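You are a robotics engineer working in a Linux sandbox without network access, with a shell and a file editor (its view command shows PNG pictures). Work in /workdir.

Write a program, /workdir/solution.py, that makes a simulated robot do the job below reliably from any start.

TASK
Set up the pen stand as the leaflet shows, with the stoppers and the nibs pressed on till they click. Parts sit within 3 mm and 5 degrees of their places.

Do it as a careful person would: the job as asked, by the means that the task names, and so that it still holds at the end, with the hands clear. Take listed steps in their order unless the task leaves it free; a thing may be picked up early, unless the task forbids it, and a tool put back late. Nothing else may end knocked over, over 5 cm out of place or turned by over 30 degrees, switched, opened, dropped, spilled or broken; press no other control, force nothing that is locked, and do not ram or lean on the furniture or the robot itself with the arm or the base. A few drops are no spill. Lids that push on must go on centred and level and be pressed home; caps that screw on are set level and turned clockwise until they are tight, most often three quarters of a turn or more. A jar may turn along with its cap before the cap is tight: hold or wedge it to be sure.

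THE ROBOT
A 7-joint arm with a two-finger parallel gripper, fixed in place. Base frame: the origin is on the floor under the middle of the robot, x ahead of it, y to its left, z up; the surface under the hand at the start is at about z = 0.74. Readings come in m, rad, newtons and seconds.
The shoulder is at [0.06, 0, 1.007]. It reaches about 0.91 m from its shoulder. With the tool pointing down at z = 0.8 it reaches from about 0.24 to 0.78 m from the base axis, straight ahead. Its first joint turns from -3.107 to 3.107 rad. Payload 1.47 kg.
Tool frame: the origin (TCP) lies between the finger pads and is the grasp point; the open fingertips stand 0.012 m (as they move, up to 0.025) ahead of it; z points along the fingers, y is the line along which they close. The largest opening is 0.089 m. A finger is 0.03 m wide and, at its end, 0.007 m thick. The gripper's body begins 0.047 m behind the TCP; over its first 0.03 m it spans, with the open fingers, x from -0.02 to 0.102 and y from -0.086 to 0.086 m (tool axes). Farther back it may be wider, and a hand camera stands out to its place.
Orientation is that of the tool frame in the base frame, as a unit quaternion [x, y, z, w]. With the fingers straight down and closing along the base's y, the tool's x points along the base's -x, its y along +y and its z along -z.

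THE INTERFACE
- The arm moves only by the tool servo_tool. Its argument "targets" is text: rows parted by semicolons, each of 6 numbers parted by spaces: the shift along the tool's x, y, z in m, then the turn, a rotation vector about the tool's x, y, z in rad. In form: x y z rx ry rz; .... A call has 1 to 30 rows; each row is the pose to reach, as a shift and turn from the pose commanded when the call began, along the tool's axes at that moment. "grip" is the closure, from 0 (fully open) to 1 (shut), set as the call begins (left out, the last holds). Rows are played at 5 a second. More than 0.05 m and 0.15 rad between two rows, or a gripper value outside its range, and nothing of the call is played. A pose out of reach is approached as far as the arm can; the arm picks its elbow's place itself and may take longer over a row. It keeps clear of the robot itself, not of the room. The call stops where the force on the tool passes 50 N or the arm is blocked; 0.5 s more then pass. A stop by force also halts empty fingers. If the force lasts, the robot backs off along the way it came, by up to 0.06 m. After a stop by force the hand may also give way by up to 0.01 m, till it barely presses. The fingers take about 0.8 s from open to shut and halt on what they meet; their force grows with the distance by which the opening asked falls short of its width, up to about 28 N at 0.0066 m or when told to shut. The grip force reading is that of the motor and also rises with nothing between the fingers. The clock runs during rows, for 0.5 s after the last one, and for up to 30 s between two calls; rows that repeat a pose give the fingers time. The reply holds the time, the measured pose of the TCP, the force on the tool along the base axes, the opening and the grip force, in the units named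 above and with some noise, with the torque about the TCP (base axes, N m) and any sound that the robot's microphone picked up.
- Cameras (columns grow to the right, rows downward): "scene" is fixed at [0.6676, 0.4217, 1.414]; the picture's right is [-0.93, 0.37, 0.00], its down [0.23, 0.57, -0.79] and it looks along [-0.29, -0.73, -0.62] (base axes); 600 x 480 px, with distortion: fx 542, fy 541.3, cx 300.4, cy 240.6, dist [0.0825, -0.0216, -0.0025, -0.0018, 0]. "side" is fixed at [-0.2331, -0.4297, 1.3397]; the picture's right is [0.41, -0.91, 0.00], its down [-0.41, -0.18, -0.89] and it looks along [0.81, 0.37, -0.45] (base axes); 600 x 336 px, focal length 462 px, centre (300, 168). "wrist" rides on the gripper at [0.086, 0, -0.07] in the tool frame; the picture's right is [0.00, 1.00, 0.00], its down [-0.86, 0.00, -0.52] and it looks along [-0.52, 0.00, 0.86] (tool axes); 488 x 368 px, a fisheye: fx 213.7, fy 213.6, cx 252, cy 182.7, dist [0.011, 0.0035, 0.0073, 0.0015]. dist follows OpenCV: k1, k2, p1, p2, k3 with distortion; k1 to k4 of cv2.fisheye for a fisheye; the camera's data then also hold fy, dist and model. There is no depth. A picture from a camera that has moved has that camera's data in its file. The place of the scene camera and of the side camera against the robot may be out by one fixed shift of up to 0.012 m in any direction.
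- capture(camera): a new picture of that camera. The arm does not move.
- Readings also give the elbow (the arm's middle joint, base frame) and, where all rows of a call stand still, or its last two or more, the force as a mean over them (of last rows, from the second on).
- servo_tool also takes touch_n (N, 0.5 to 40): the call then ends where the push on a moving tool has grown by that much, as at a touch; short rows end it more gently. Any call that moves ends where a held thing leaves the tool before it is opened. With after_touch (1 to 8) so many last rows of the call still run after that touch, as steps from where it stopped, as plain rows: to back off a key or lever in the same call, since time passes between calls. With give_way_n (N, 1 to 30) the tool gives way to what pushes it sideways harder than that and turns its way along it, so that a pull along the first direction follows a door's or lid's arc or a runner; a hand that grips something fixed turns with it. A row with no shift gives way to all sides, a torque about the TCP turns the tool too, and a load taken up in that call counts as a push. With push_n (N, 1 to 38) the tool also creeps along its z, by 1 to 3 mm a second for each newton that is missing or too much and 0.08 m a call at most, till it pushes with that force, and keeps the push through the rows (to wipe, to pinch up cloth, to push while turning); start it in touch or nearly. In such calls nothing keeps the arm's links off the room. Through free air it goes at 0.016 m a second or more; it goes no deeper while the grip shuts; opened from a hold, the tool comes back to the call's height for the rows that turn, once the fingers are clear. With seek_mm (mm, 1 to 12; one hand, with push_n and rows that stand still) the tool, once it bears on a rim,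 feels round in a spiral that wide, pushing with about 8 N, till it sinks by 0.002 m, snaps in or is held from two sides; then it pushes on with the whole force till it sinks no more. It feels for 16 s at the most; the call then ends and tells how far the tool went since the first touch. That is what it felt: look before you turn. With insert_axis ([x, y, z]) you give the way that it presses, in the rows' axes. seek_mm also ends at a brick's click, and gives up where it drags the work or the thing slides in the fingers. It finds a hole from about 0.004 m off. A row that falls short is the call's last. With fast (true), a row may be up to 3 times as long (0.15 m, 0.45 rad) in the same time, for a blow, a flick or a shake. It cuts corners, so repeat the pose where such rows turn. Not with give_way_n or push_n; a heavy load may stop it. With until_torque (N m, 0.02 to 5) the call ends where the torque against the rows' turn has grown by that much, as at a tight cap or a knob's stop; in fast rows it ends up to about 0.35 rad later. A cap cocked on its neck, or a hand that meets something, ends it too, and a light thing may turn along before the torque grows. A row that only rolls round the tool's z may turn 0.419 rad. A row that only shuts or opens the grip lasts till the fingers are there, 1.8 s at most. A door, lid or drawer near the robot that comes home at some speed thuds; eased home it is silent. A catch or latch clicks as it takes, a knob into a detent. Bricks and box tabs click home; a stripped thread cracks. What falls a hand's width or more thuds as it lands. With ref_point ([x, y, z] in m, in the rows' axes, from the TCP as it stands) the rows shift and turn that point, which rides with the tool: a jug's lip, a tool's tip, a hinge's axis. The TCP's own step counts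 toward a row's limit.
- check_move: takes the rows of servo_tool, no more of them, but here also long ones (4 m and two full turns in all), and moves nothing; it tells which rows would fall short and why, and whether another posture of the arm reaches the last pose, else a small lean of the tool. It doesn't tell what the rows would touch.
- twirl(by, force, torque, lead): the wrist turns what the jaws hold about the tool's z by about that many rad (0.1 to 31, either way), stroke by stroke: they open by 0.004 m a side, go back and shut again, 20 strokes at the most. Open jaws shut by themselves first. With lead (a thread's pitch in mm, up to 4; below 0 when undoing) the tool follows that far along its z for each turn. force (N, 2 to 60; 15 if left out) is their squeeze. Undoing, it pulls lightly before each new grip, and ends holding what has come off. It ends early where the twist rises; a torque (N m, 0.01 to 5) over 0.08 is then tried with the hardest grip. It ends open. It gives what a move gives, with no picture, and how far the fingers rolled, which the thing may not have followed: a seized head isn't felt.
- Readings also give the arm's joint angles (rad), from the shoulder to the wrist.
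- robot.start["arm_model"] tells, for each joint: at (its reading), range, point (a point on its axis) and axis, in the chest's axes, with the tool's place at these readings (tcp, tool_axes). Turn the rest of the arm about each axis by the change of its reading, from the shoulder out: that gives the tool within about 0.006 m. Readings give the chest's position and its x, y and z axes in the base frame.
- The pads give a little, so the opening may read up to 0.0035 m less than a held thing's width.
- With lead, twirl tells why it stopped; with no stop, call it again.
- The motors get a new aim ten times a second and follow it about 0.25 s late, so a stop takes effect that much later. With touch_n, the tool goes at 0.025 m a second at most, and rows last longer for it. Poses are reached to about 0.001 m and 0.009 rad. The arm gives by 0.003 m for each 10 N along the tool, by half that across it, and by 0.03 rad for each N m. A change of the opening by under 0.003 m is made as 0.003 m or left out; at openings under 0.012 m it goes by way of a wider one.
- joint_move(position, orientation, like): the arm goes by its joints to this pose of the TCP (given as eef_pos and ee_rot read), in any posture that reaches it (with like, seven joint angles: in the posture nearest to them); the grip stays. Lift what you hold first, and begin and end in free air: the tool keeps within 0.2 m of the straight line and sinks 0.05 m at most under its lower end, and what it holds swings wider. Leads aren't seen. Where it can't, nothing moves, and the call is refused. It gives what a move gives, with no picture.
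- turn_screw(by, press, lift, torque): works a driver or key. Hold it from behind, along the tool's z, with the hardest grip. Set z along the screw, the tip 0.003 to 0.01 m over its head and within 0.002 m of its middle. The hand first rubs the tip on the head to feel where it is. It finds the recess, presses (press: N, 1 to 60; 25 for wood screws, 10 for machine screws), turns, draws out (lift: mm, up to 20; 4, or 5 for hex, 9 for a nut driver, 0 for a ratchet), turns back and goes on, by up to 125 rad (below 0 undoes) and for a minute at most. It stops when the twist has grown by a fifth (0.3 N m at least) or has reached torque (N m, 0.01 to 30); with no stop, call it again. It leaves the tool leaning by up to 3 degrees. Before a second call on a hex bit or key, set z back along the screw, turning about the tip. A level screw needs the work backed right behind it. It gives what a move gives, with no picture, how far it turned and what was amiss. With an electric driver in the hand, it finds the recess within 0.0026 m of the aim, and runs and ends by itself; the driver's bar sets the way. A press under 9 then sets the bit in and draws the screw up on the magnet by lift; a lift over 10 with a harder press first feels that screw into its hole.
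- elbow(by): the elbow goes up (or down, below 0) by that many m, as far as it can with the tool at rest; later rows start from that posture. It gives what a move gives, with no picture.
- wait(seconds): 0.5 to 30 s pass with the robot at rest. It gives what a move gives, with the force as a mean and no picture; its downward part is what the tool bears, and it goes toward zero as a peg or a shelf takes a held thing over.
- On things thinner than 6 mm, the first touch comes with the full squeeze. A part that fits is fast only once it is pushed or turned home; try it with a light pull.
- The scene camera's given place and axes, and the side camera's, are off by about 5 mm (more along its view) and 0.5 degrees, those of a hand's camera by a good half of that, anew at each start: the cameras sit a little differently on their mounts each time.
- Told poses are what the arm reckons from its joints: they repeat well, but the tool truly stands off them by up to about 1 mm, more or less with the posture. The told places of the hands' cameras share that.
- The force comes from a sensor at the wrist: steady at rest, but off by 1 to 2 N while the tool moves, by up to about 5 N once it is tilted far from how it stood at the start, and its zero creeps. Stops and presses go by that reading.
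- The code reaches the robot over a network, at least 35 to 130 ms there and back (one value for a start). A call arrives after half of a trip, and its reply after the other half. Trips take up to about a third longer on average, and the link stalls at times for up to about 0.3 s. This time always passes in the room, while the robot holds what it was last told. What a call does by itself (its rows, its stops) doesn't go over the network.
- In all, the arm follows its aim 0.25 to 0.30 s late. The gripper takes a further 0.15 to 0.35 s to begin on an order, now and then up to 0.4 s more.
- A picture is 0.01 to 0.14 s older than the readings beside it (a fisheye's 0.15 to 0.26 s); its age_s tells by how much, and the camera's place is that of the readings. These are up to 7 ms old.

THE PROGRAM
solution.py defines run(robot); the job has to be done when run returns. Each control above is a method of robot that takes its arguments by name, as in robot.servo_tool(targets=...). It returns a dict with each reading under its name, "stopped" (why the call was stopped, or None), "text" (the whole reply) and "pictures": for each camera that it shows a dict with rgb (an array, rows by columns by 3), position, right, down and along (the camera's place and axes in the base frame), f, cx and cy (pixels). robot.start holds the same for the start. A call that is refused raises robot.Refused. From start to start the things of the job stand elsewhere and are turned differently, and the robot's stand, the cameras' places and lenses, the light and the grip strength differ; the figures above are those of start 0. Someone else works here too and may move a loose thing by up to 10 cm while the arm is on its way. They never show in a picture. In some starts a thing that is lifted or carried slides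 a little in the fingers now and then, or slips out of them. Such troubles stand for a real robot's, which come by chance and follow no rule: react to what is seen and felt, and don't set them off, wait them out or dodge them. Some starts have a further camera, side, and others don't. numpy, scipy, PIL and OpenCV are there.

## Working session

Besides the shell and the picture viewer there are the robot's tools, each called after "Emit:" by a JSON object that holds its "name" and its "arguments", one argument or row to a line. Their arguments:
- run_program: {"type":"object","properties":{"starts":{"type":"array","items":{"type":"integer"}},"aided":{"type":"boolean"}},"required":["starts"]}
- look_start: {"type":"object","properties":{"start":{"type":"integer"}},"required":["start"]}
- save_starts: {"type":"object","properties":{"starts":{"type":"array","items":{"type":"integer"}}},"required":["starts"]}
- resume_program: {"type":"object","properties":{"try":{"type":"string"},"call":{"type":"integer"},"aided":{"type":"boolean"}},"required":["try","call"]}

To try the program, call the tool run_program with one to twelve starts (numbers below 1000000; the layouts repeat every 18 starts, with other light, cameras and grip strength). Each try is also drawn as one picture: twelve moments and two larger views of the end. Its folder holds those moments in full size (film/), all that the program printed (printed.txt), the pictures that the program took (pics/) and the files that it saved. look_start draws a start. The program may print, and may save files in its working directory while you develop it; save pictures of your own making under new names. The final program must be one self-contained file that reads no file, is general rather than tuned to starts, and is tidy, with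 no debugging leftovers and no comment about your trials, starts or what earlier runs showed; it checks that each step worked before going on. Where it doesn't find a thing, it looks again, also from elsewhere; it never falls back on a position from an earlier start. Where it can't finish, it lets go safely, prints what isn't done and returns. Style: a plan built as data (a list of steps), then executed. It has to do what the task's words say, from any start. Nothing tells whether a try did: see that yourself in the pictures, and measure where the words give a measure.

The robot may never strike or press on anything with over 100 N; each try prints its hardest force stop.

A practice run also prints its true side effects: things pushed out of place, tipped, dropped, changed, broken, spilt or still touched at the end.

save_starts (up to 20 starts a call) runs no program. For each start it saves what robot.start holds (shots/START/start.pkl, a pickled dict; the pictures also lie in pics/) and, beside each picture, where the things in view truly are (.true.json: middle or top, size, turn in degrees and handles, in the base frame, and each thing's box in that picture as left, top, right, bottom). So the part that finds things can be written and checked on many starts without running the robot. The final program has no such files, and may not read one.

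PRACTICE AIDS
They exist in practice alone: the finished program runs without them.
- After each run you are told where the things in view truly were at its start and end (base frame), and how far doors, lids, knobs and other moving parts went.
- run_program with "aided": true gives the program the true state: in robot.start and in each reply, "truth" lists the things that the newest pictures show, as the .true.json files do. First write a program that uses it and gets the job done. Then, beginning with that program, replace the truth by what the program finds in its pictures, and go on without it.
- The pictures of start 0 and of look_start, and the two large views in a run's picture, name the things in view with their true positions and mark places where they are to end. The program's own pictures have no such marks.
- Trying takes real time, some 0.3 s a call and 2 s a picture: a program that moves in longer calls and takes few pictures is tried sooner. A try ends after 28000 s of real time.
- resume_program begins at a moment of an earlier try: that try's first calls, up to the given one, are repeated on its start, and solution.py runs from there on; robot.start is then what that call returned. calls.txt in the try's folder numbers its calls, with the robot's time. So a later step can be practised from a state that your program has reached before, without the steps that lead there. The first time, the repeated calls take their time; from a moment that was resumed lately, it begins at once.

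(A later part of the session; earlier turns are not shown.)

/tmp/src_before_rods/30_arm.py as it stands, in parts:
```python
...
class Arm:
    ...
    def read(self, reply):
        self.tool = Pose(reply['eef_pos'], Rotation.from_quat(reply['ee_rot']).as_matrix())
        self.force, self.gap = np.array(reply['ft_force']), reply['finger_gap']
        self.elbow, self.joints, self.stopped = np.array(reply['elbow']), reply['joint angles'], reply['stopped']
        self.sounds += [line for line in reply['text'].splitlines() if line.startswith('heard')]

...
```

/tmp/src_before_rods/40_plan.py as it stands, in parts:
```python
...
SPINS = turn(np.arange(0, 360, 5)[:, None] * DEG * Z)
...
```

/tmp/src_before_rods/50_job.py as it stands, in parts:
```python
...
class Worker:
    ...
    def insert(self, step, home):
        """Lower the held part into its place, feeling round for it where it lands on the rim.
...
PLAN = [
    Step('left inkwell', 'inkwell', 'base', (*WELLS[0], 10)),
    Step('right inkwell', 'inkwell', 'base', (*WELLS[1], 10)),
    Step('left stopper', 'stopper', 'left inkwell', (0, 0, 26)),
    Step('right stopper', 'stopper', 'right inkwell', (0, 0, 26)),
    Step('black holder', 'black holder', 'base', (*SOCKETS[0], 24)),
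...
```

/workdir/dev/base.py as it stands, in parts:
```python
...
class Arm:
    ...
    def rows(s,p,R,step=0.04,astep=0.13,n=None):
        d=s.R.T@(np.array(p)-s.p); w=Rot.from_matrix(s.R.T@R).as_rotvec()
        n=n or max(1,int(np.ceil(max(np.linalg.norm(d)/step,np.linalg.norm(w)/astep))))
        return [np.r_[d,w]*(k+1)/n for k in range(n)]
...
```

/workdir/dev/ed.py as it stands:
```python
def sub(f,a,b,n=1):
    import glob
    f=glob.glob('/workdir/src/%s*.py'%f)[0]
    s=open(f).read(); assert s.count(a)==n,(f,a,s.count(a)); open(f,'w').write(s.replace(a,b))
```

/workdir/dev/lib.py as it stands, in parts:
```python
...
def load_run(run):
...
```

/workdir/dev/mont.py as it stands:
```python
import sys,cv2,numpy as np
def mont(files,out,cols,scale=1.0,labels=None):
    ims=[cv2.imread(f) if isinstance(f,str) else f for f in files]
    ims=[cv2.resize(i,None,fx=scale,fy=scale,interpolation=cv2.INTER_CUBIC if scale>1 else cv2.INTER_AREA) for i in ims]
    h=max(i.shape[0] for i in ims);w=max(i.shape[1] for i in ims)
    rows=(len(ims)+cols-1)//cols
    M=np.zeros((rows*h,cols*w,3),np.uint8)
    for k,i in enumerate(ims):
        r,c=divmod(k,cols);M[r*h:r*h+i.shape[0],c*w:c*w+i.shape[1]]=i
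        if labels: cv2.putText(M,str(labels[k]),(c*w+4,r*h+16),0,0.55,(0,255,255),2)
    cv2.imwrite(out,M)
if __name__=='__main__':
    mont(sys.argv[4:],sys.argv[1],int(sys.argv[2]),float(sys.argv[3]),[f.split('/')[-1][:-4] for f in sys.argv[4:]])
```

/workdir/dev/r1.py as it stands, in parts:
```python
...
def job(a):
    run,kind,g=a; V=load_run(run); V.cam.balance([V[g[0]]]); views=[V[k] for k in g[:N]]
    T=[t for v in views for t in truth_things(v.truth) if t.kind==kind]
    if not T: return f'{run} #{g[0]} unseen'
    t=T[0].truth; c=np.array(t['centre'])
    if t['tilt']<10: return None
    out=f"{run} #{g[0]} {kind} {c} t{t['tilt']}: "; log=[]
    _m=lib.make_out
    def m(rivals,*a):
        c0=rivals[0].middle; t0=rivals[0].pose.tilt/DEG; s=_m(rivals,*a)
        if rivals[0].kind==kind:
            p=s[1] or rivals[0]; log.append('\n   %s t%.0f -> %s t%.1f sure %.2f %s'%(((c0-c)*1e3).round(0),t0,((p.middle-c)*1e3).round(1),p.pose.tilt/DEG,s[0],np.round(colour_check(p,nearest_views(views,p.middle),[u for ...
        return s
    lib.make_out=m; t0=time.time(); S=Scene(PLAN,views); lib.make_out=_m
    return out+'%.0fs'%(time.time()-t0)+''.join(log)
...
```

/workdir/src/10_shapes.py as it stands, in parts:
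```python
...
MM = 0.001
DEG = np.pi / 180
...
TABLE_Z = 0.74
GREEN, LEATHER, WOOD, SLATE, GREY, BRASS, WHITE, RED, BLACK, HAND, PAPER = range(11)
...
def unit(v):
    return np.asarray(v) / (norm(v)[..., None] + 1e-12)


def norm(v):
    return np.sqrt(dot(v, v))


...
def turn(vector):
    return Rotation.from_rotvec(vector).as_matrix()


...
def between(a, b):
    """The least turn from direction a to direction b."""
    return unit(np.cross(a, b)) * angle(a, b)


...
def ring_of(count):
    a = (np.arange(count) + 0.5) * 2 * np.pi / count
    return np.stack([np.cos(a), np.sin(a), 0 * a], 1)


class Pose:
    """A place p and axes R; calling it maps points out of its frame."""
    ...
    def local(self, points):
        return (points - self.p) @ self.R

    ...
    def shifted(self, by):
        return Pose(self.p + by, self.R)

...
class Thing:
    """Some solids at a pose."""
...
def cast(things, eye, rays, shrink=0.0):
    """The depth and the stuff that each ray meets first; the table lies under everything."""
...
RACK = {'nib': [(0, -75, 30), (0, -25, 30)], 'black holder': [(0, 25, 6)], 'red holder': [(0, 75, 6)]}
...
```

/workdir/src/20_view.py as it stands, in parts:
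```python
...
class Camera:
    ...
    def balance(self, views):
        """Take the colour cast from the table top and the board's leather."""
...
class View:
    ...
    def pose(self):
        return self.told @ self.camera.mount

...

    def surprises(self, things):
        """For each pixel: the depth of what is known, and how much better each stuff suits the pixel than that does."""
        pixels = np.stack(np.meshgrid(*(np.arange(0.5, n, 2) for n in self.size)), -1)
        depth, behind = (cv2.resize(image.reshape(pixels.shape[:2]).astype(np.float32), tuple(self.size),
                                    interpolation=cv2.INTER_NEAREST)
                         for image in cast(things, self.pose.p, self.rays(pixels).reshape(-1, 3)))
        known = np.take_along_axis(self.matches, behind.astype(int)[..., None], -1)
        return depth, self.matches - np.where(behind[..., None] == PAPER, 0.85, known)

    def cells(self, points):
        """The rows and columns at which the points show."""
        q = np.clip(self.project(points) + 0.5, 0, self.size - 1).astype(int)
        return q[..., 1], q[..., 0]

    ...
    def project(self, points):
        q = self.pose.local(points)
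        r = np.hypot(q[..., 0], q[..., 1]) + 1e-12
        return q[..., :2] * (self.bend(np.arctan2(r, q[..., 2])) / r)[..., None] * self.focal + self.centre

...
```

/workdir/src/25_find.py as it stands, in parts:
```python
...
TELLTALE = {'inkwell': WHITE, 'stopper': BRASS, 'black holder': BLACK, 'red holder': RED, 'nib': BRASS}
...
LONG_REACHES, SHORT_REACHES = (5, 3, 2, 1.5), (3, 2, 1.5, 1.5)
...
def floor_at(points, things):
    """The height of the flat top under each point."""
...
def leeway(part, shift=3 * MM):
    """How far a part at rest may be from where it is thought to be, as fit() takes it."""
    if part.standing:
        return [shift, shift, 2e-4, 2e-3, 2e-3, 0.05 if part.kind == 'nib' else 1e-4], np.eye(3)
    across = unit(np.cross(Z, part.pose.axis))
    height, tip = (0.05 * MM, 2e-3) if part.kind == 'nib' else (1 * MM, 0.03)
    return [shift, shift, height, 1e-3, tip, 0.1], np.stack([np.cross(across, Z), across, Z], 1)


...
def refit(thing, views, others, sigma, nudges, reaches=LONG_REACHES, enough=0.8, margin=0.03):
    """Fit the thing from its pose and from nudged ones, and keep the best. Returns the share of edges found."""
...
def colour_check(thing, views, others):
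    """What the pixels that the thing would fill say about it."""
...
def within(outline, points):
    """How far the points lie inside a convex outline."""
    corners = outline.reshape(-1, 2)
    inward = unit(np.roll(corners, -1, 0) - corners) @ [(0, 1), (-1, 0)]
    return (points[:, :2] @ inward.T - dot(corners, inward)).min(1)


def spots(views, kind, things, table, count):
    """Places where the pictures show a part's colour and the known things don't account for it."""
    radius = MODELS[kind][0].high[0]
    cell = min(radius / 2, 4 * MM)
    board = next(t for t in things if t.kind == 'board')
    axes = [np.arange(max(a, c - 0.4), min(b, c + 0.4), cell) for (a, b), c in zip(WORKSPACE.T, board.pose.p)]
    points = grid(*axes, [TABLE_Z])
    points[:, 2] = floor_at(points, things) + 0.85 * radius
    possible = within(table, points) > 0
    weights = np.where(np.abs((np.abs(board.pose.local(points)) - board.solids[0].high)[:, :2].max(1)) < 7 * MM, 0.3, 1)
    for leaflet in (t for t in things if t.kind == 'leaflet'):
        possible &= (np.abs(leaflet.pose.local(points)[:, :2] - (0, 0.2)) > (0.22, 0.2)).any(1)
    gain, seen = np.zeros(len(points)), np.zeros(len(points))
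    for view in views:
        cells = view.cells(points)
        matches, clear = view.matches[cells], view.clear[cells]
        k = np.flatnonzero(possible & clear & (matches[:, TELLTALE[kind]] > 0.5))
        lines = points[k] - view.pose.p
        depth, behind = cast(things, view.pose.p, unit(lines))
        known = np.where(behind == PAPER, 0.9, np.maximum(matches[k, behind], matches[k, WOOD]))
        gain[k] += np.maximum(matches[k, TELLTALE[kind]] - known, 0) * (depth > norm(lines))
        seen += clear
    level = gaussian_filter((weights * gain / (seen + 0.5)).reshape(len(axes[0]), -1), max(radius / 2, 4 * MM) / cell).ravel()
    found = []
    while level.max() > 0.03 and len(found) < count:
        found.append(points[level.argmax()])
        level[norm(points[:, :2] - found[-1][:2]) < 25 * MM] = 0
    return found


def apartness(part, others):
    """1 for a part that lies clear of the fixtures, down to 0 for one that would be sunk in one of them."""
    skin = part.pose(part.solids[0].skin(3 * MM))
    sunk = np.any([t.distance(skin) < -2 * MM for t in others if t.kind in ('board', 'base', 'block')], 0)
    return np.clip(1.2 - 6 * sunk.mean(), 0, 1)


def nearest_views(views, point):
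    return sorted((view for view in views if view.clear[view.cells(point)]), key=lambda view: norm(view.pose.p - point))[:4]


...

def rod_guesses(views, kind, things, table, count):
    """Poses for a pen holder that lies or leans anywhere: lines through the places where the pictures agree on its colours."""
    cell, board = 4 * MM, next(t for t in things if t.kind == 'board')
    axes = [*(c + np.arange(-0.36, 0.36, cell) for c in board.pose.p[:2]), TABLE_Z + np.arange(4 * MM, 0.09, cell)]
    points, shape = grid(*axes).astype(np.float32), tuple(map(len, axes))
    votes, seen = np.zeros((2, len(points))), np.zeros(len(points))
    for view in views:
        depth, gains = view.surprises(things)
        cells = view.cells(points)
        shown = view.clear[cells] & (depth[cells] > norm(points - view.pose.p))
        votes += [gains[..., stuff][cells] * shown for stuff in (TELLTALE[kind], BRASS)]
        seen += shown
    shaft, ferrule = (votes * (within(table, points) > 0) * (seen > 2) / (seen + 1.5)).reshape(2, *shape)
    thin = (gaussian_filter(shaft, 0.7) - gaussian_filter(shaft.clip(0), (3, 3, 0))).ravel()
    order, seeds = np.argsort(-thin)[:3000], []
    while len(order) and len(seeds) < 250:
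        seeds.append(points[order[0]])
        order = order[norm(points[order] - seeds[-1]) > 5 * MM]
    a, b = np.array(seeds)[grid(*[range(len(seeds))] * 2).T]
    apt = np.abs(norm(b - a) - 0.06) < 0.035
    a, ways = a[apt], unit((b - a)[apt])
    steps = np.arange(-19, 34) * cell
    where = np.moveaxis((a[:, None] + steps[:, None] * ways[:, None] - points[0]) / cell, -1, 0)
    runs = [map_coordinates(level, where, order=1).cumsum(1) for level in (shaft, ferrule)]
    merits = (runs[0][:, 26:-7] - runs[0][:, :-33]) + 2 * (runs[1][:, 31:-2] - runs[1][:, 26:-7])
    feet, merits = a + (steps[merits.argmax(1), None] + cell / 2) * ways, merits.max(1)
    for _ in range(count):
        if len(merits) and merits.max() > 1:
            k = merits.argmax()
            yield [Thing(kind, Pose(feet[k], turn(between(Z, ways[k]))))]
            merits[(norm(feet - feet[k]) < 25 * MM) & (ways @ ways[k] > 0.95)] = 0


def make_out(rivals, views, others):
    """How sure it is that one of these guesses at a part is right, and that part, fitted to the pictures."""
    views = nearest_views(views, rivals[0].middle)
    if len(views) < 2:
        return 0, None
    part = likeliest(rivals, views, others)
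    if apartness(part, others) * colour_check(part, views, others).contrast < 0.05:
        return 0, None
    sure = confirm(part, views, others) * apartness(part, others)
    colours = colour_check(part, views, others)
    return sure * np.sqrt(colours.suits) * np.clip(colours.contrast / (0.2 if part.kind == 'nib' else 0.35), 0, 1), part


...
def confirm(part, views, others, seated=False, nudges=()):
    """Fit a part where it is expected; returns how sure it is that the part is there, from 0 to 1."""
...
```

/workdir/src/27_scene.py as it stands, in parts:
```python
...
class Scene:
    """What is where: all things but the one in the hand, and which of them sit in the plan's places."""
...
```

```bash
cd /workdir; python3 - <<'E'
import sys; sys.path.insert(0,'dev')
from ed import sub
s=open('src/20_view.py').read()
a=s.index('    def surprises('); b=s.index('    def cells(')
open('src/20_view.py','w').write(s[:a]+s[b:])
sub('25','''def rod_guesses(''','''def surprises(view, things, table):
    """For each pixel on the table: the depth of what is known there, and how much better each stuff suits it than that."""
    pixels = np.stack(np.meshgrid(*(np.arange(0.5, n, 2) for n in view.size)), -1)
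    rays = view.rays(pixels).reshape(-1, 3)
    depth, behind = cast(things, view.pose.p, rays)
    depth[within(table, view.pose.p + depth[:, None] * rays) < 0] = 0
    depth, behind = (image.reshape(pixels.shape[:2]).repeat(2, 0).repeat(2, 1)[:view.size[1], :view.size[0]]
                     for image in (depth, behind))
    known = np.take_along_axis(view.matches, behind[..., None], -1)
    return depth, view.matches - np.where(behind[..., None] == PAPER, 0.85, known)


def rod_guesses(''')
sub('25','view.surprises(things)','surprises(view, things, table)')
sub('25',"(votes * (within(table, points) > 0) * (seen > 2) / (seen + 1.5))","(votes * (seen > 2) / (seen + 1.5))")
sub('25',"merits = (runs[0][:, 26:-7] - runs[0][:, :-33]) + 2 * (runs[1][:, 31:-2] - runs[1][:, 26:-7])","merits = (runs[0][:, 26:] - runs[0][:, :-26])[:, :-5].clip(0) * (1 + runs[1][:, 31:] - runs[1][:, 26:-5])")
sub('25',"np.arange(-19, 34)","np.arange(-19, 32)")
E
export OMP_NUM_THREADS=1 OPENBLAS_NUM_THREADS=1; python3 dev/r1.py 021 5 4 | cut -c1-110;  python3 dev/r1.py 021_start93 9 4
```

```text
021_start102 #193 red holder [0.621 0.142 0.78 ] t89: 8s
   [-2.  0. -0.] t90 -> [-1.   0.5  2.7] t87.4 sure 0.69 [   0.86    0.71    0.99 2807.  ]
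021_start102 #213 red holder [0.621 0.142 0.78 ] t89: 9s
   [-2.  0. -0.] t90 -> [-0.9  0.2  2.7] t87.5 sure 0.65 [   0.84    0.71    1.   2936.  ]
021_start90 #166 red holder [ 0.511 -0.137  0.773] t73: 10s
   [ 1. -0.  0.] t72 -> [-0.1  0.1  1.5] t72.5 sure 0.68 [   0.98    0.95    1.   2706.  ]
021_start90 #190 red holder [ 0.511 -0.137  0.773] t73: 9s
   [ 1. -0.  0.] t72 -> [0.4 0.1 1.4] t71.8 sure 0.75 [   0.98    0.93    1.   2469.  ]
021_start90 #215 red holder [ 0.511 -0.137  0.773] t73: 9s
   [ 0. -0.  1.] t74 -> [0.1 0.2 1.9] t72.5 sure 0.66 [   0.97    0.92    1.   2599.  ]
021_start90 #241 red holder [ 0.511 -0.137  0.773] t73: 9s
   [ 1. -0.  0.] t72 -> [0.1 0.  1.1] t72.8 sure 0.72 [   0.98    0.93    1.   2690.  ]
021_start93 #130 black holder [0.53  0.233 0.78 ] t89: 15s
   [-3.  0. -0.] t90 -> [-3.3 -1.   2.4] t88.9 sure 0.13 [   0.72    0.14    0.84 2722.  ]
   [-5.  1. -2.] t72 -> [-4.4  2.4 -2.1] t72.3 sure 0.00 [   0.69    0.15    0.81 1949.  ]
   [ 26. -60. -41.] t155 -> [ 28.1 -56.1 -41. ] t155.6 sure 0.28 [  0.79   0.28   0.82 428.  ]
   [ 16. -72. -22.] t133 -> [ 22.  -70.2 -22.1] t131.1 sure 0.08 [  0.77   0.22   0.85 789.  ]
   [ 15. -70. -48.] t162 -> [ 16.8 -74.1 -52.2] t161.4 sure 0.42 [  0.87   0.46   0.86 292.  ]
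021_start93 #147 black holder [0.53  0.233 0.78 ] t89: 15s
   [-3. -0. -1.] t87 -> [-3.  -0.9  1.2] t86.2 sure 0.16 [   0.7     0.18    0.83 2752.  ]
   [ 20. -58. -37.] t162 -> [ 19.3 -58.7 -42.5] t166.9 sure 0.35 [  0.87   0.48   0.84 433.  ]
   [ 18. -69. -27.] t139 -> [ 15.8 -69.1 -26.9] t138.5 sure 0.32 [  0.92   0.42   0.87 652.  ]
   [ 17. -65. -35.] t158 -> [ 19.1 -71.7 -36.6] t152.9 sure 0.20 [  0.91   0.23   0.72 387.  ]
   [ 11. -58.  82.] t0 -> [ 11.4 -58.   82.5] t0.0 sure 0.00 [   0.16   -0.76    0.52 2969.  ]
021_start93 #172 black holder [0.53  0.233 0.78 ] t89: 10s
   [ 2.  0. -0.] t90 -> [ 0.2 -0.1  0.5] t88.7 sure 0.64 [   0.87    0.47    0.96 2663.  ]
021_start93 #199 black holder [0.53  0.233 0.78 ] t89: 17s
   [ 29. -58. -47.] t157 -> [ 28.8 -54.8 -51.8] t158.0 sure 0.25 [  0.75   0.29   0.86 307.  ]
   [ 27. -41. -49.] t152 -> [ 24.  -35.7 -52.3] t152.9 sure 0.26 [  0.84   0.5    0.9  280.  ]
   [  5. -58. -54.] t175 -> [  3.9 -58.9 -54.2] t174.8 sure 0.09 [  0.67   0.11   0.88 351.  ]
   [ 11. -38. -55.] t159 -> [  8.4 -36.8 -57.7] t159.3 sure 0.32 [  0.84   0.54   0.95 240.  ]
   [ 43. -43. -40.] t138 -> [ 39.2 -38.7 -37.9] t138.9 sure 0.01 [  0.67   0.08   0.76 409.  ]
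021_start95 #161 red holder [0.819 0.194 0.746] t89: 13s
   [-2.  0. -2.] t90 -> [0.  0.2 0.2] t88.6 sure 0.28 [   0.65    0.17    1.   1323.  ]
   [-8.  0.  9.] t101 -> [-4.7 -1.2  8.6] t101.3 sure 0.05 [   0.57    0.04    0.96 1381.  ]
   [-4. -1.  2.] t74 -> [ 1.2 -0.3 -1. ] t76.6 sure 0.23 [   0.66    0.18    0.99 1029.  ]
   [-8. 35. -0.] t104 -> [-7.4 35.7 -0.4] t104.3 sure 0.00 [   0.36   -0.14    0.91 1226.  ]
   [  2. -23.  -1.] t93 -> [  3.3 -24.7  -1. ] t93.1 sure 0.07 [   0.54    0.06    0.96 1138.  ]
021_start95 #187 red holder [0.819 0.194 0.746] t89: 12s
   [-1.  1. -2.] t90 -> [-0.3  0.2  1. ] t88.4 sure 0.16 [   0.66    0.1     1.   1705.  ]
   [-8.  1.  9.] t103 -> [-4.3 -1.3  8.6] t102.5 sure 0.00 [   0.6     0.      0.97 1690.  ]
   [-4. -0.  2.] t74 -> [-0.4  1.   1.1] t75.1 sure 0.10 [   0.64    0.07    0.98 1348.  ]
   [  1. -24.  -1.] t93 -> [  3.6 -24.2  -2. ] t94.0 sure 0.00 [   0.49   -0.07    0.95 1494.  ]
   [-8. 31. -1.] t106 -> [-6.7 30.9 -1.7] t106.9 sure 0.00 [   0.46   -0.03    0.95 1183.  ]
021_start95 #214 red holder [0.819 0.194 0.746] t89: 13s
   [-2.  0. -2.] t90 -> [-0.3  0.6  0.9] t88.6 sure 0.20 [   0.66    0.12    1.   1847.  ]
   [-3. -0.  1.] t74 -> [ 0.6  4.2 -0.6] t76.5 sure 0.14 [   0.67    0.1     0.98 1360.  ]
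   [ -0. -24.  -2.] t94 -> [  3.  -24.1  -0.6] t93.0 sure 0.00 [   0.54   -0.      0.95 1663.  ]
   [-8. 47. -3.] t106 -> [-6.1 47.1 -0.2] t104.1 sure 0.00 [   0.35   -0.28    0.91 1459.  ]
   [-3.  5. -3.] t57 -> [-0.7  9.8 -0.2] t56.4 sure 0.00 [   0.59   -0.03    0.89 1046.  ]
021_start95 #241 red holder [0.819 0.194 0.746] t89: 10s
   [-3.  0.  2.] t90 -> [ 0.5  0.3 -0.2] t87.5 sure 0.49 [   0.6     0.55    1.   1341.  ]
   [-9.  4.  9.] t100 -> [-7.7  1.4  8.3] t100.3 sure 0.00 [   0.48   -0.07    0.96 1199.  ]
   [-4. -1.  5.] t77 -> [-1.9  1.   2.6] t78.5 sure 0.00 [   0.61   -0.04    0.97 1031.  ]
   [ 3.  6. -5.] t63 -> [ 4.4  5.3 -5.4] t63.4 sure 0.00 [  0.63  -0.08   0.97 573.  ]
   [-4. -0.  2.] t90 -> [-1.3 -0.2  2.3] t89.8 sure 0.00 [   0.42   -0.08    0.97 1162.  ]
021_start99 #166 red holder [ 0.636 -0.064  0.767] t112: 13s
   [-7. -3.  6.] t120 -> [-5.5 -1.5  5.2] t119.8 sure 0.14 [   0.44    0.19    0.94 1041.  ]
   [ 1.  1. -3.] t108 -> [0.2 0.7 0.1] t112.0 sure 0.47 [   0.59    0.49    1.   1091.  ]
   [-2. 11. 10.] t55 -> [-2.  10.2  9.7] t55.9 sure 0.00 [  0.32  -0.32   0.87 791.  ]
   [ -7. -30. -17.] t122 -> [ -7.8 -29.2 -14.9] t119.6 sure 0.00 [  0.54  -0.07   0.95 465.  ]
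   [ -5. -16.  -8.] t62 -> [ -4.4 -16.1  -7.9] t61.7 sure 0.00 [  0.32  -0.19   0.96 637.  ]
021_start99 #190 red holder [ 0.636 -0.064  0.767] t112: 13s
   [-3. -1. -0.] t113 -> [-0.9  0.2  0.3] t112.8 sure 0.45 [   0.6    0.5    1.  1387. ]
   [ 3. -1. -9.] t102 -> [ 4.5  1.2 -7.1] t101.4 sure 0.00 [  0.28  -0.39   0.81 608.  ]
   [-9. -6.  6.] t125 -> [-9.3 -7.8  5.6] t124.3 sure 0.00 [   0.33   -0.33    0.91 1009.  ]
   [ -7. -21. -10.] t62 -> [ -6.9 -21.8 -10.1] t61.6 sure 0.00 [  0.32  -0.2    0.97 723.  ]
   [-3. -6. -2.] t47 -> [-3.3 -6.5 -2.4] t47.6 sure 0.00 [  0.28  -0.32   0.87 704.  ]
021_start99 #216 red holder [ 0.636 -0.064  0.767] t112: 13s
   [-3. -1.  2.] t113 -> [-0.3  1.8  0.7] t112.6 sure 0.44 [   0.58    0.49    1.   1132.  ]
   [ 3.  3. -5.] t102 -> [ 4.3  2.5 -5.2] t103.3 sure 0.00 [  0.26  -0.38   0.78 493.  ]
   [ -4. -11.  -4.] t60 -> [ -4.2 -12.5  -6.2] t62.0 sure 0.00 [  0.32  -0.2    0.97 632.  ]
   [ -3. -22. -16.] t49 -> [ -2.7 -22.8 -17.9] t50.7 sure 0.00 [  0.18  -0.36   0.89 401.  ]
   [-11. -35. -18.] t58 -> [-11.2 -37.9 -20.7] t60.3 sure 0.00 [  0.21  -0.31   0.97 360.  ]
021_start99 #242 red holder [ 0.636 -0.064  0.767] t112: 12s
   [-0.  2. -1.] t115 -> [-0.3  0.3 -0. ] t112.8 sure 0.49 [   0.58    0.49    1.   1235.  ]
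   [ -5. -15.  -7.] t53 -> [ -4.8 -17.7  -9.4] t55.5 sure 0.00 [  0.32  -0.18   0.93 604.  ]
   [-7. -4.  4.] t122 -> [-7.2 -4.3  4.2] t122.4 sure 0.00 [  0.35  -0.28   0.89 915.  ]
   [ 5.  3. -6.] t100 -> [ 5.4  2.5 -4.4] t98.9 sure 0.00 [  0.33  -0.4    0.79 692.  ]
   [ -9. -17.  -4.] t68 -> [ -7.3 -17.6  -6.5] t70.2 sure 0.00 [  0.33  -0.24   0.84 972.  ]
021_start93 #130 black holder [0.53  0.233 0.78 ] t89: 16s
   [-3.  0. -0.] t90 -> [-3.3 -1.   2.4] t88.9 sure 0.13 [   0.72    0.14    0.84 2722.  ]
   [-5.  1. -2.] t72 -> [-4.4  2.4 -2.1] t72.3 sure 0.00 [   0.69    0.15    0.81 1949.  ]
   [ 26. -60. -41.] t155 -> [ 28.1 -56.1 -41. ] t155.6 sure 0.28 [  0.79   0.28   0.82 428.  ]
   [ 16. -72. -22.] t133 -> [ 22.  -70.2 -22.1] t131.1 sure 0.08 [  0.77   0.22   0.85 789.  ]
   [ 15. -70. -48.] t162 -> [ 16.8 -74.1 -52.2] t161.4 sure 0.42 [  0.87   0.46   0.86 292.  ]
021_start93 #147 black holder [0.53  0.233 0.78 ] t89: 18s
   [ 12. -53. -20.] t90 -> [ 12.9 -49.  -19.6] t89.3 sure 0.00 [  0.91   0.37   0.87 415.  ]
   [-38. -61. -22.] t104 -> [-33.8 -54.7 -22.6] t104.3 sure 0.00 [  0.64  -0.05   0.64 807.  ]
   [ -7. -56. -21.] t99 -> [ -9.  -51.3 -17.9] t97.2 sure 0.00 [  0.61  -0.09   0.88 480.  ]
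   [ 21. -58. -29.] t111 -> [ 19.7 -57.5 -29.5] t111.4 sure 0.00 [  0.73   0.06   0.82 988.  ]
   [ 23. -58. -40.] t162 -> [ 23.3 -58.6 -40. ] t161.7 sure 0.23 [  0.82   0.29   0.8  513.  ]
021_start93 #172 black holder [0.53  0.233 0.78 ] t89: 22s
   [ 16. -53. -20.] t98 -> [ 15.3 -52.9 -20.4] t98.2 sure 0.00 [   0.82    0.22    0.96 1394.  ]
   [ 23. -58. -48.] t165 -> [ 24.  -58.1 -48.3] t165.0 sure 0.39 [  0.87   0.41   0.84 445.  ]
   [ 11. -46. -57.] t166 -> [ 10.4 -43.8 -56.1] t165.1 sure 0.33 [  1.     0.31   0.77 109.  ]
   [ 36. -47. -45.] t149 -> [ 39.1 -44.2 -50.3] t144.8 sure 0.17 [  0.89   0.17   0.9  247.  ]
   [-42. -61. -21.] t106 -> [-41.9 -56.6 -22. ] t106.6 sure 0.00 [  0.71  -0.06   0.84 971.  ]
021_start93 #199 black holder [0.53  0.233 0.78 ] t89: 20s
   [ 26. -51. -51.] t161 -> [ 26.5 -50.6 -54.1] t161.2 sure 0.36 [  0.83   0.37   0.89 330.  ]
   [ 12. -53. -24.] t90 -> [ 11.2 -51.4 -23.4] t89.0 sure 0.00 [  0.78   0.2    0.92 759.  ]
   [-35. -60. -26.] t99 -> [-33.9 -57.1 -23.7] t98.0 sure 0.00 [  0.42  -0.43   0.59 996.  ]
   [ 23. -37. -56.] t154 -> [ 22.1 -33.3 -54.8] t153.1 sure 0.12 [  0.94   0.14   0.83 101.  ]
   [ -4. -56. -29.] t108 -> [ -6.2 -55.  -28.5] t108.2 sure 0.00 [  0.7    0.06   0.88 502.  ]
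```

```bash
cd /workdir; cat > /tmp/t.py <<'E'
import sys; sys.path.insert(0,'dev')
from lib import *
import lib
V=load_run('021_start93'); rows=[]
for n0 in (130,199):
    g=[c['n'] for c in V.log if c['n']>=n0][:5]; V.cam.balance([V[g[0]]]); views=[V[k] for k in g]
    S=Scene(PLAN,views); things=[t for t in S.things if t.kind!='black holder']; print([t.kind for t in things],list(S.placed))
    P=np.array([.53,.233,.78]); a=[];b=[]
    for v in views[1:]:
        d,gn=surprises(v,things,S.table); c=v.project(P).astype(int)
        crop=lambda im:cv2.resize(cv2.copyMakeBorder(im,70,70,70,70,0)[c[1]:c[1]+140,c[0]:c[0]+140],(330,330),interpolation=cv2.INTER_NEAREST)
        a.append(crop(v.rgb[...,::-1].astype(np.uint8))); b.append(crop(cv2.cvtColor((gn[...,BLACK]*127+128).astype(np.uint8),cv2.COLOR_GRAY2BGR)))
    rows+=[np.hstack(a),np.hstack(b)]
cv2.imwrite('/tmp/a.png',np.vstack(rows[1:]))
E
python3 /tmp/t.py
```

```text
['board', 'base', 'block', 'leaflet', 'inkwell', 'inkwell', 'stopper', 'stopper', 'nib', 'nib', 'red holder'] ['base', 'left inkwell', 'right inkwell', 'left stopper', 'right stopper']
['board', 'base', 'block', 'leaflet', 'inkwell', 'inkwell', 'stopper', 'stopper', 'nib', 'nib', 'red holder'] ['base', 'left inkwell', 'right inkwell', 'left stopper', 'right stopper']
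```

View /tmp/a.png

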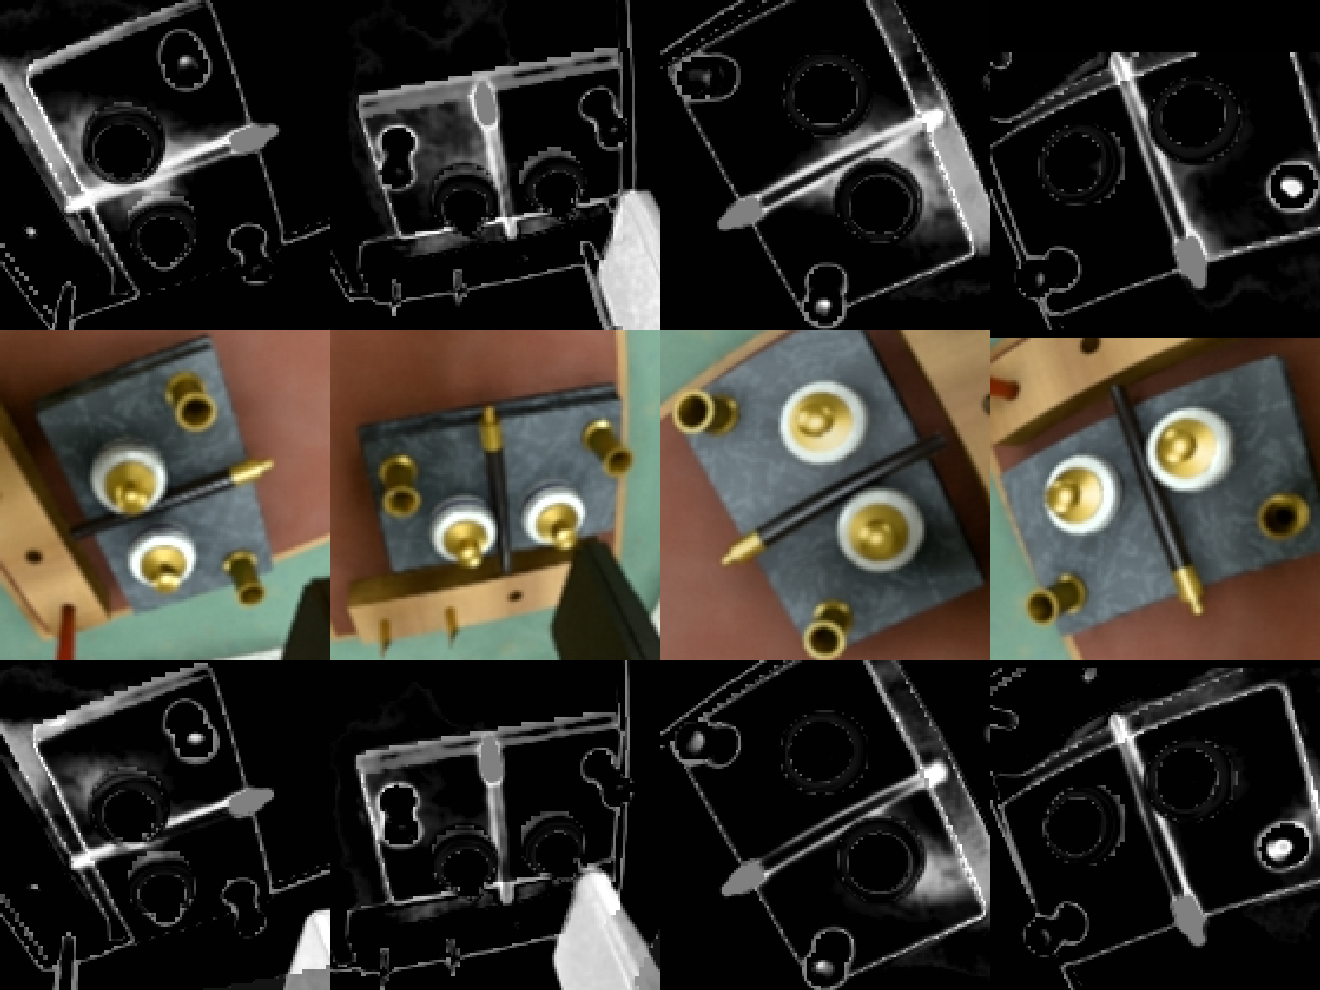

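```bash
cd /workdir; python3 - <<'E'
import sys; sys.path.insert(0,'dev')
from ed import sub
sub('25',"votes += [gains[..., stuff][cells] * shown for stuff in (TELLTALE[kind], BRASS)]","votes += [cv2.morphologyEx(gains[..., stuff].clip(0), cv2.MORPH_CLOSE, np.ones((4, 4)))[cells] * shown\n                  for stuff in (TELLTALE[kind], BRASS)]")
sub('25',"gaussian_filter(shaft.clip(0), (3, 3, 0))","gaussian_filter(shaft, (3, 3, 0))")
sub('25',"    feet, merits = a + (steps[merits.argmax(1), None] + cell / 2) * ways, merits.max(1)\n","    feet, merits = a + (steps[merits.argmax(1), None] + cell / 2) * ways, merits.max(1)\n    merits[np.minimum(feet, feet + 0.125 * ways)[:, 2] < TABLE_Z] = 0\n")
sub('25','''    middle, up = part.pose.local(part.middle), Z @ part.pose.R
    if part.kind == 'nib':
        shifts, turns = (0, -4, 4), [turn(swing * DEG * up) @ spin for swing in (0, 180) for spin in SPINS[::18]]
    else:
        tips = (0, -4, 4) if 'holder' in part.kind else (0, -14, 14)
        shifts, turns = (0, -2.5, 2.5, -5, 5), [turn(tip * DEG * unit(np.cross(up, Z))) for tip in tips]
    return [Pose(middle + along * MM * Z, R) @ Pose(-middle) for along in shifts for R in turns][1:]''','''    if 'holder' in part.kind:
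        return [Pose((along * Z + aside) * MM) for along in (0, -3, 3) for aside in (0 * Z, *2.5 * ring_of(4))][1:]
    middle, up = part.pose.local(part.middle), Z @ part.pose.R
    if part.kind == 'nib':
        shifts, turns = (0, -4, 4), [turn(swing * DEG * up) @ spin for swing in (0, 180) for spin in SPINS[::18]]
    else:
        shifts, turns = (0, -2.5, 2.5, -5, 5), [turn(tip * DEG * unit(np.cross(up, Z))) for tip in (0, -14, 14)]
    return [Pose(middle + along * MM * Z, R) @ Pose(-middle) for along in shifts for R in turns][1:]''')
sub('25',"    if apartness(part, others) * colour_check(part, views, others).contrast < 0.05:","    if apartness(part, others) * colour_check(part, views, others).contrast < 0.05:")
E
python3 - <<'E'
s=open('/workdir/dev/r1.py').read()
s=s.replace("log.append('\\n   %s t%.0f -> %s t%.1f sure %.2f %s'%(((c0-c)*1e3).round(0),t0,((p.middle-c)*1e3).round(1),p.pose.tilt/DEG,s[0],np.round(colour_check(p,nearest_views(views,p.middle),[u for u in a[1] if u is not p]),2)))","log.append(' |%s t%.1f %.2f'%(((p.middle-c)*1e3).round(1),p.pose.tilt/DEG,s[0]) if s[0]>.2 else ' |-')").replace("{kind} {c} t","t")
open('/workdir/dev/r1.py','w').write(s)
E
export OMP_NUM_THREADS=1 OPENBLAS_NUM_THREADS=1; python3 dev/r1.py 021 5 4 | cut -c1-160;  python3 dev/r1.py 021_start93 9 4
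```

```text
021_start102 #193 t89: 9s |[-0.9  0.6  2.5] t87.6 0.69
021_start102 #213 t89: 10s |[-0.9  0.3  2.9] t88.4 0.64
021_start90 #166 t73: 10s |[-0.1  0.1  1.5] t72.5 0.69
021_start90 #190 t73: 9s |[0.4 0.2 1.4] t71.7 0.75
021_start90 #215 t73: 9s |[0.3 0.1 1.1] t71.5 0.69
021_start90 #241 t73: 9s |[0.1 0.  1.1] t73.0 0.72
021_start93 #130 t89: 9s |[ 0.3  0.  -0.2] t88.1 0.67
021_start93 #147 t89: 10s |[ 0.4 -0.1 -0.7] t86.8 0.59
021_start93 #172 t89: 10s |[ 0.4 -0.5  1.7] t90.5 0.64
021_start93 #199 t89: 10s |- |- |- |- |-
021_start95 #161 t89: 10s |[-1.5  0.9  2.3] t91.5 0.25 |- |- |- |-
021_start95 #187 t89: 10s |- |- |- |- |-
021_start95 #214 t89: 11s |- |- |- |- |-
021_start95 #241 t89: 11s |[-2.   0.4  2.6] t95.4 0.39 |- |- |- |-
021_start99 #166 t112: 13s |- |- |[-0.   0.7  0.7] t113.1 0.48 |- |-
021_start99 #190 t112: 13s |[-1.   0.6  0.9] t113.3 0.45 |- |- |- |-
021_start99 #216 t112: 14s |[-0.2  1.4  0.2] t112.6 0.45 |- |- |- |-
021_start99 #242 t112: 13s |[-2.6  1.2  3. ] t115.6 0.40 |- |- |- |-
021_start93 #130 t89: 9s |[ 0.3  0.  -0.2] t88.1 0.67
021_start93 #147 t89: 16s |- |- |- |- |-
021_start93 #172 t89: 16s |[ 0.2 -0.5  1.3] t90.7 0.42 |- |- |- |-
021_start93 #199 t89: 16s |- |- |- |- |-
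```

```bash
cd /workdir; python3 - <<'E'
import sys; sys.path.insert(0,'dev')
from ed import sub
s=open('src/25_find.py').read()
a=s.index('    shaft, ferrule = (votes'); b=s.index('def make_out(')
s=s[:a]+'''    levels = [gaussian_filter(level, 0.7) - gaussian_filter(level, (3, 3, 0))
              for level in (votes * (seen > 2) / (seen + 1.5)).reshape(2, *shape)]
    shafts, ferrules = (peaks(points, level.ravel(), 5 * MM, most) for level, most in zip(levels, (300, 60)))
    lines = (ferrules[:, None] - shafts).reshape(-1, 3)
    apt = np.abs(norm(lines) - 0.07) < 0.04
    ways, starts = unit(lines[apt]), ferrules.repeat(len(shafts), 0)[apt]
    steps = np.arange(-32, 7) * cell
    where = np.moveaxis((starts[:, None] + steps[:, None] * ways[:, None] - points[0]) / cell, -1, 0)
    shaft, ferrule = (map_coordinates(level, where, order=1).cumsum(1) for level in levels)
    merits = (shaft[:, 26:-5] - shaft[:, :-31]).clip(0) * (0.2 + ferrule[:, 31:] - ferrule[:, 26:-5])
    feet, merits = starts + (steps[merits.argmax(1), None] + cell / 2) * ways, merits.max(1)
    merits[np.minimum(feet, feet + 0.125 * ways)[:, 2] < TABLE_Z] = 0
    for _ in range(count):
        if len(merits) and merits.max() > 0.1:
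            k = merits.argmax()
            merits[(norm(feet - feet[k]) < 25 * MM) & (ways @ ways[k] > 0.95)] = 0
            rod = Thing(kind, Pose(feet[k], turn(between(Z, ways[k]))))
            nudges = [Pose(2.5 * MM * way) for way in ring_of(4)]
            refit(rod, nearest_views(views, rod.middle), things, ([3 * MM] * 3 + [0.05] * 3, np.eye(3)), nudges, SHORT_REACHES)
            yield [sunk(rod, things)]


def sunk(rod, things):
    """The pen holder as it comes to rest on the flat tops, where that is about as it is seen."""
    heights, radii = np.arange(0, 121, 2) * MM, rod.solids[0].rz[1:7]
    poses = [Pose(rod.middle, turn(tip * DEG * unit(np.cross(Z, rod.pose.axis)))) @ rod.pose.shifted(-rod.middle)
             for tip in np.arange(-7, 7.1, 0.25)]
    spines = np.array([pose(heights[:, None] * Z) for pose in poses])
    lifts = (floor_at(spines, things) - spines[..., 2] + np.interp(heights, radii[:, 1], radii[:, 0])).max(1)
    k = lifts.argmin()
    return Thing(rod.kind, poses[k].shifted(lifts[k] * Z)) if 0 < k < len(poses) - 1 and abs(lifts[k]) < 4 * MM else rod


'''+s[b:]
open('src/25_find.py','w').write(s)
sub('25','''    found = []
    while level.max() > 0.03 and len(found) < count:
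        found.append(points[level.argmax()])
        level[norm(points[:, :2] - found[-1][:2]) < 25 * MM] = 0
    return found
''','''    return peaks(points, level, 25 * MM, count)
''')
sub('25','''def spots(''','''def peaks(points, level, apart, count):
    """The points of the highest levels, each some way from the others."""
    order, found = np.argsort(-level)[:np.sum(level > 0.03)], []
    while len(order) and len(found) < count:
        found.append(points[order[0]])
        order = order[norm(points[order] - found[-1]) > apart]
    return np.reshape(found, (-1, 3))


def spots(''')
sub('25',"height, tip = (0.05 * MM, 2e-3) if part.kind == 'nib' else (1 * MM, 0.03)","height, tip = (0.05 * MM, 1e-3) if part.kind in RACK else (1 * MM, 0.03)")
sub('25','''        return [Pose((along * Z + aside) * MM) for along in (0, -3, 3) for aside in (0 * Z, *2.5 * ring_of(4))][1:]
    middle, up = part.pose.local(part.middle), Z @ part.pose.R
    if part.kind == 'nib':''','''        return [Pose((along * Z + aside * across) * MM) for along in (0, -3, 3) for aside in (0, -2.5, 2.5)][1:]
    if part.kind == 'nib':''')
sub('25','''    if 'holder' in part.kind:
        return [Pose((along''','''    middle, up = part.pose.local(part.middle), Z @ part.pose.R
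    across = unit(np.cross(up, Z))
    if 'holder' in part.kind:
        return [Pose((along''')
sub('25',"[turn(tip * DEG * unit(np.cross(up, Z))) for tip in (0, -14, 14)]","[turn(tip * DEG * across) for tip in (0, -14, 14)]")
E
export OMP_NUM_THREADS=1 OPENBLAS_NUM_THREADS=1; python3 dev/r1.py 021 5 4 | cut -c1-160;  python3 dev/r1.py 021_start93 9 4
```

```text
021_start102 #193 t89: 12s |[-0.3 -0.6 -1. ] t89.2 0.52 |- |- |- |-
021_start102 #213 t89: 12s |[-0.3 -1.1 -0.9] t89.1 0.55 |- |- |- |-
021_start90 #166 t73: 9s |[ 0.2  0.  -0.7] t73.8 0.61
021_start90 #190 t73: 9s |[ 0.3 -0.4 -0.5] t73.7 0.68
021_start90 #215 t73: 10s |[ 0.9  0.1 -0.7] t73.9 0.63
021_start90 #241 t73: 9s |[ 0.1  0.  -0.7] t73.9 0.66
021_start93 #130 t89: 8s |[ 0.4 -0.2 -0.9] t89.0 0.65
021_start93 #147 t89: 13s |[ 0.3 -0.  -0.8] t89.1 0.53 |- |- |- |-
021_start93 #172 t89: 9s |[ 0.2 -0.3 -0.9] t88.9 0.61
021_start93 #199 t89: 12s |- |- |- |- |-
021_start95 #161 t89: 11s |[ 0.5  0.3 -0.5] t89.2 0.28 |- |- |- |-
021_start95 #187 t89: 12s |- |- |- |- |-
021_start95 #214 t89: 12s |- |- |- |- |-
021_start95 #241 t89: 11s |[ 0.7  0.3 -0.5] t89.1 0.49 |- |- |- |-
021_start99 #166 t112: 15s |- |[-0.  -0.5 -0.8] t111.1 0.44 |- |- |-
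021_start99 #190 t112: 14s |[-0.7 -0.6 -0.8] t111.3 0.41 |- |- |- |-
021_start99 #216 t112: 16s |[-0.5 -0.4 -0.9] t111.3 0.43 |- |- |- |-
021_start99 #242 t112: 17s |[-2.   4.8  4.9] t117.1 0.32 |- |- |- |-
021_start93 #130 t89: 9s |[ 0.4 -0.2 -0.9] t89.0 0.65
021_start93 #147 t89: 19s |- |- |- |- |-
021_start93 #172 t89: 19s |[ 0.4 -0.  -1. ] t89.1 0.43 |- |- |- |-
021_start93 #199 t89: 18s |- |- |- |- |-
```

```bash
cd /workdir; cat > /tmp/t.py <<'E'
import sys; sys.path.insert(0,'dev')
from lib import *
import lib
V=load_run('021_start93'); rows=[]; P=np.array([.53,.233,.78])
_p=lib.peaks; L=[]
def pk(points,level,apart,count):
    r=_p(points,level,apart,count)
    if apart<.01:
        k=(np.abs(points-P)[:,:2]<.1).all(1); n=len(np.unique(points[k,0])); im=level[k].reshape(n,-1,len(np.unique(points[:,2])))
        L.append(np.hstack([cv2.resize((x*500).clip(0,255).astype(np.uint8),(300,300),interpolation=cv2.INTER_NEAREST) for x in (im.max(2),im[...,9])])); print(len(r),np.sum(norm(r-P)<.07),level.max())
    return r
lib.peaks=pk
_m=lib.make_out
def m(rivals,*a):
    s=_m(rivals,*a); p=s[1] or rivals[0]; print(((p.middle-P)*1e3).round(0),'t%.0f %.2f'%(p.pose.tilt/DEG,s[0]),np.round(colour_check(p,nearest_views(a[0],p.middle),a[1]),2)); return s
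lib.make_out=m
for n0,N in ((199,5),(147,9)):
    g=[c['n'] for c in V.log if c['n']>=n0][:N]; V.cam.balance([V[g[0]]]); views=[V[k] for k in g]
    S=Scene(PLAN,views)
cv2.imwrite('/tmp/a.png',np.vstack([np.hstack(L[:2]),np.hstack(L[2:])]))
E
python3 /tmp/t.py
```

```text
300 162 0.308046662586544
60 60 0.5338247085235495
[ 0.  0. -1.] t89 0.00 [   0.66    0.05    0.94 2681.  ]
[-6.  0. 12.] t101 0.00 [   0.46   -0.23    0.84 3037.  ]
[-4. -4.  7.] t73 0.00 [   0.47   -0.27    0.76 2492.  ]
[-13.   3.  22.] t110 0.00 [   0.35   -0.36    0.74 3194.  ]
[-20.  13.  31.] t128 0.00 [   0.24   -0.52    0.7  2984.  ]
300 244 0.32984979294399264
60 59 0.5557089124133183
[ 0.  0. -1.] t89 0.20 [   0.7     0.15    0.9  3028.  ]
[ 1. -1.  8.] t100 0.00 [   0.66    0.04    0.83 2948.  ]
[-4.  5. 17.] t116 0.00 [   0.57   -0.07    0.83 2900.  ]
[-0.  2. -8.] t77 0.00 [   0.65    0.11    0.88 2071.  ]
[-14.  12.  28.] t129 0.00 [   0.38   -0.25    0.75 2656.  ]
```

View /tmp/a.png

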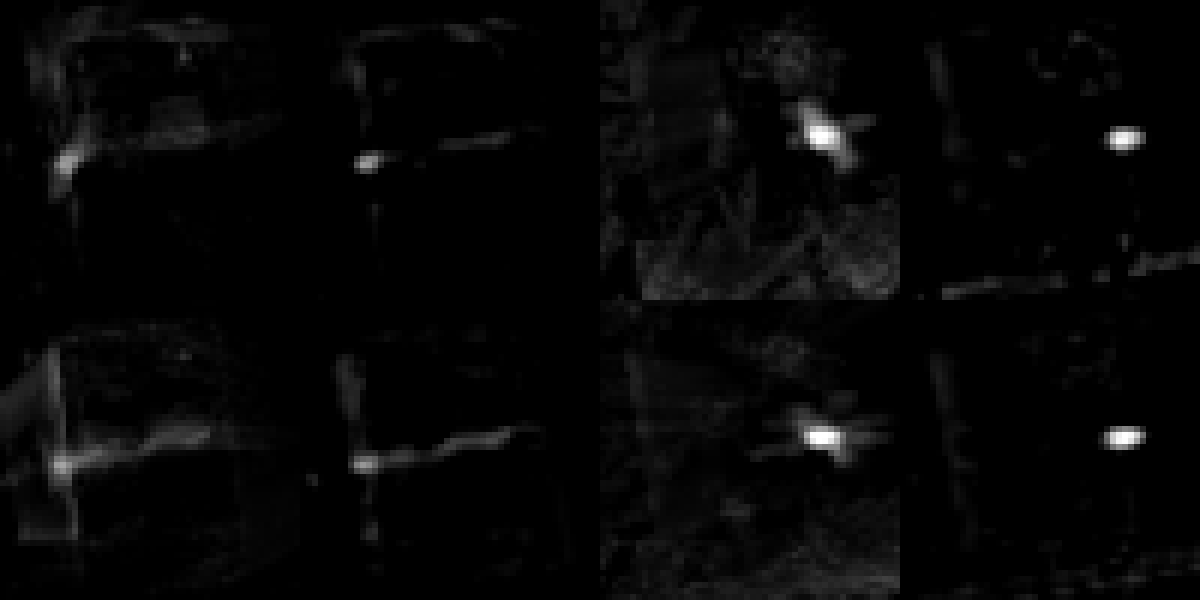

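```bash
cd /workdir; python3 - <<'E'
import sys; sys.path.insert(0,'dev')
from ed import sub
sub('25','''    if apartness(part, others) * colour_check(part, views, others).contrast < 0.05:
        return 0, None
    sure = confirm(part, views, others) * apartness(part, others)
    colours = colour_check(part, views, others)
    return sure * np.sqrt(colours.suits) * np.clip(colours.contrast / (0.2 if part.kind == 'nib' else 0.35), 0, 1), part
''','''
    def plainness():
        colours = colour_check(part, views, others)
        return apartness(part, others) * np.sqrt(colours.suits) * np.interp(colours.contrast, CONTRASTS[part.kind], (0, 1))

    return (confirm(part, views, others) * plainness(), part) if plainness() > 0.1 else (0, None)
''')
sub('25','''WORKSPACE =''','''# The contrasts with what lies behind it at which a part begins to show and at which it shows plainly.
CONTRASTS = {'inkwell': (0, 0.35), 'stopper': (0, 0.35), 'black holder': (-0.3, 0.1), 'red holder': (-0.1, 0.2), 'nib': (0, 0.2)}
WORKSPACE =''')
E
export OMP_NUM_THREADS=1 OPENBLAS_NUM_THREADS=1; python3 dev/r1.py 021 5 4 | cut -c1-160;  python3 dev/r1.py 021_start93 9 4
```

```text
021_start102 #193 t89: 13s |[-0.3 -0.6 -1. ] t89.2 0.52 |- |- |- |-
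021_start102 #213 t89: 12s |[-0.3 -1.1 -0.9] t89.1 0.55 |- |- |- |-
021_start90 #166 t73: 9s |[ 0.2  0.  -0.7] t73.8 0.61
021_start90 #190 t73: 8s |[ 0.3 -0.4 -0.5] t73.7 0.68
021_start90 #215 t73: 9s |[ 0.9  0.1 -0.7] t73.9 0.63
021_start90 #241 t73: 9s |[ 0.1  0.  -0.7] t73.9 0.66
021_start93 #130 t89: 9s |[ 0.4 -0.2 -0.9] t89.0 0.65
021_start93 #147 t89: 15s |[ 0.3 -0.  -0.8] t89.1 0.54 |[ 0.8 -1.2  7.5] t100.1 0.25 |- |- |-
021_start93 #172 t89: 10s |[ 0.2 -0.3 -0.9] t88.9 0.61
021_start93 #199 t89: 13s |[ 0.3  0.1 -0.5] t88.9 0.40 |- |- |- |-
021_start95 #161 t89: 11s |[ 0.5  0.3 -0.5] t89.2 0.52 |- |- |- |-
021_start95 #187 t89: 12s |[ 0.7  0.3 -0.5] t89.2 0.36 |- |- |- |-
021_start95 #214 t89: 13s |[-2.6  0.7  3.9] t96.3 0.28 |[ 0.5  0.6 -0.5] t89.0 0.40 |- |- |-
021_start95 #241 t89: 13s |[ 0.7  0.3 -0.5] t89.1 0.49 |- |- |- |-
021_start99 #166 t112: 18s |- |[-0.  -0.5 -0.8] t111.1 0.44 |- |- |-
021_start99 #190 t112: 14s |[-0.7 -0.6 -0.8] t111.3 0.41 |- |- |- |-
021_start99 #216 t112: 15s |[-0.5 -0.4 -0.9] t111.3 0.43 |- |- |- |-
021_start99 #242 t112: 16s |[-2.   4.8  4.9] t117.1 0.32 |- |- |- |-
021_start93 #130 t89: 9s |[ 0.4 -0.2 -0.9] t89.0 0.65
021_start93 #147 t89: 19s |[ 0.4  0.2 -1. ] t88.9 0.47 |[-0.7 -0.8  5.4] t100.0 0.26 |- |- |-
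021_start93 #172 t89: 15s |[ 0.4 -0.  -1. ] t89.1 0.55
021_start93 #199 t89: 18s |[ 0.4  0.2 -1. ] t89.0 0.40 |- |- |- |-
```

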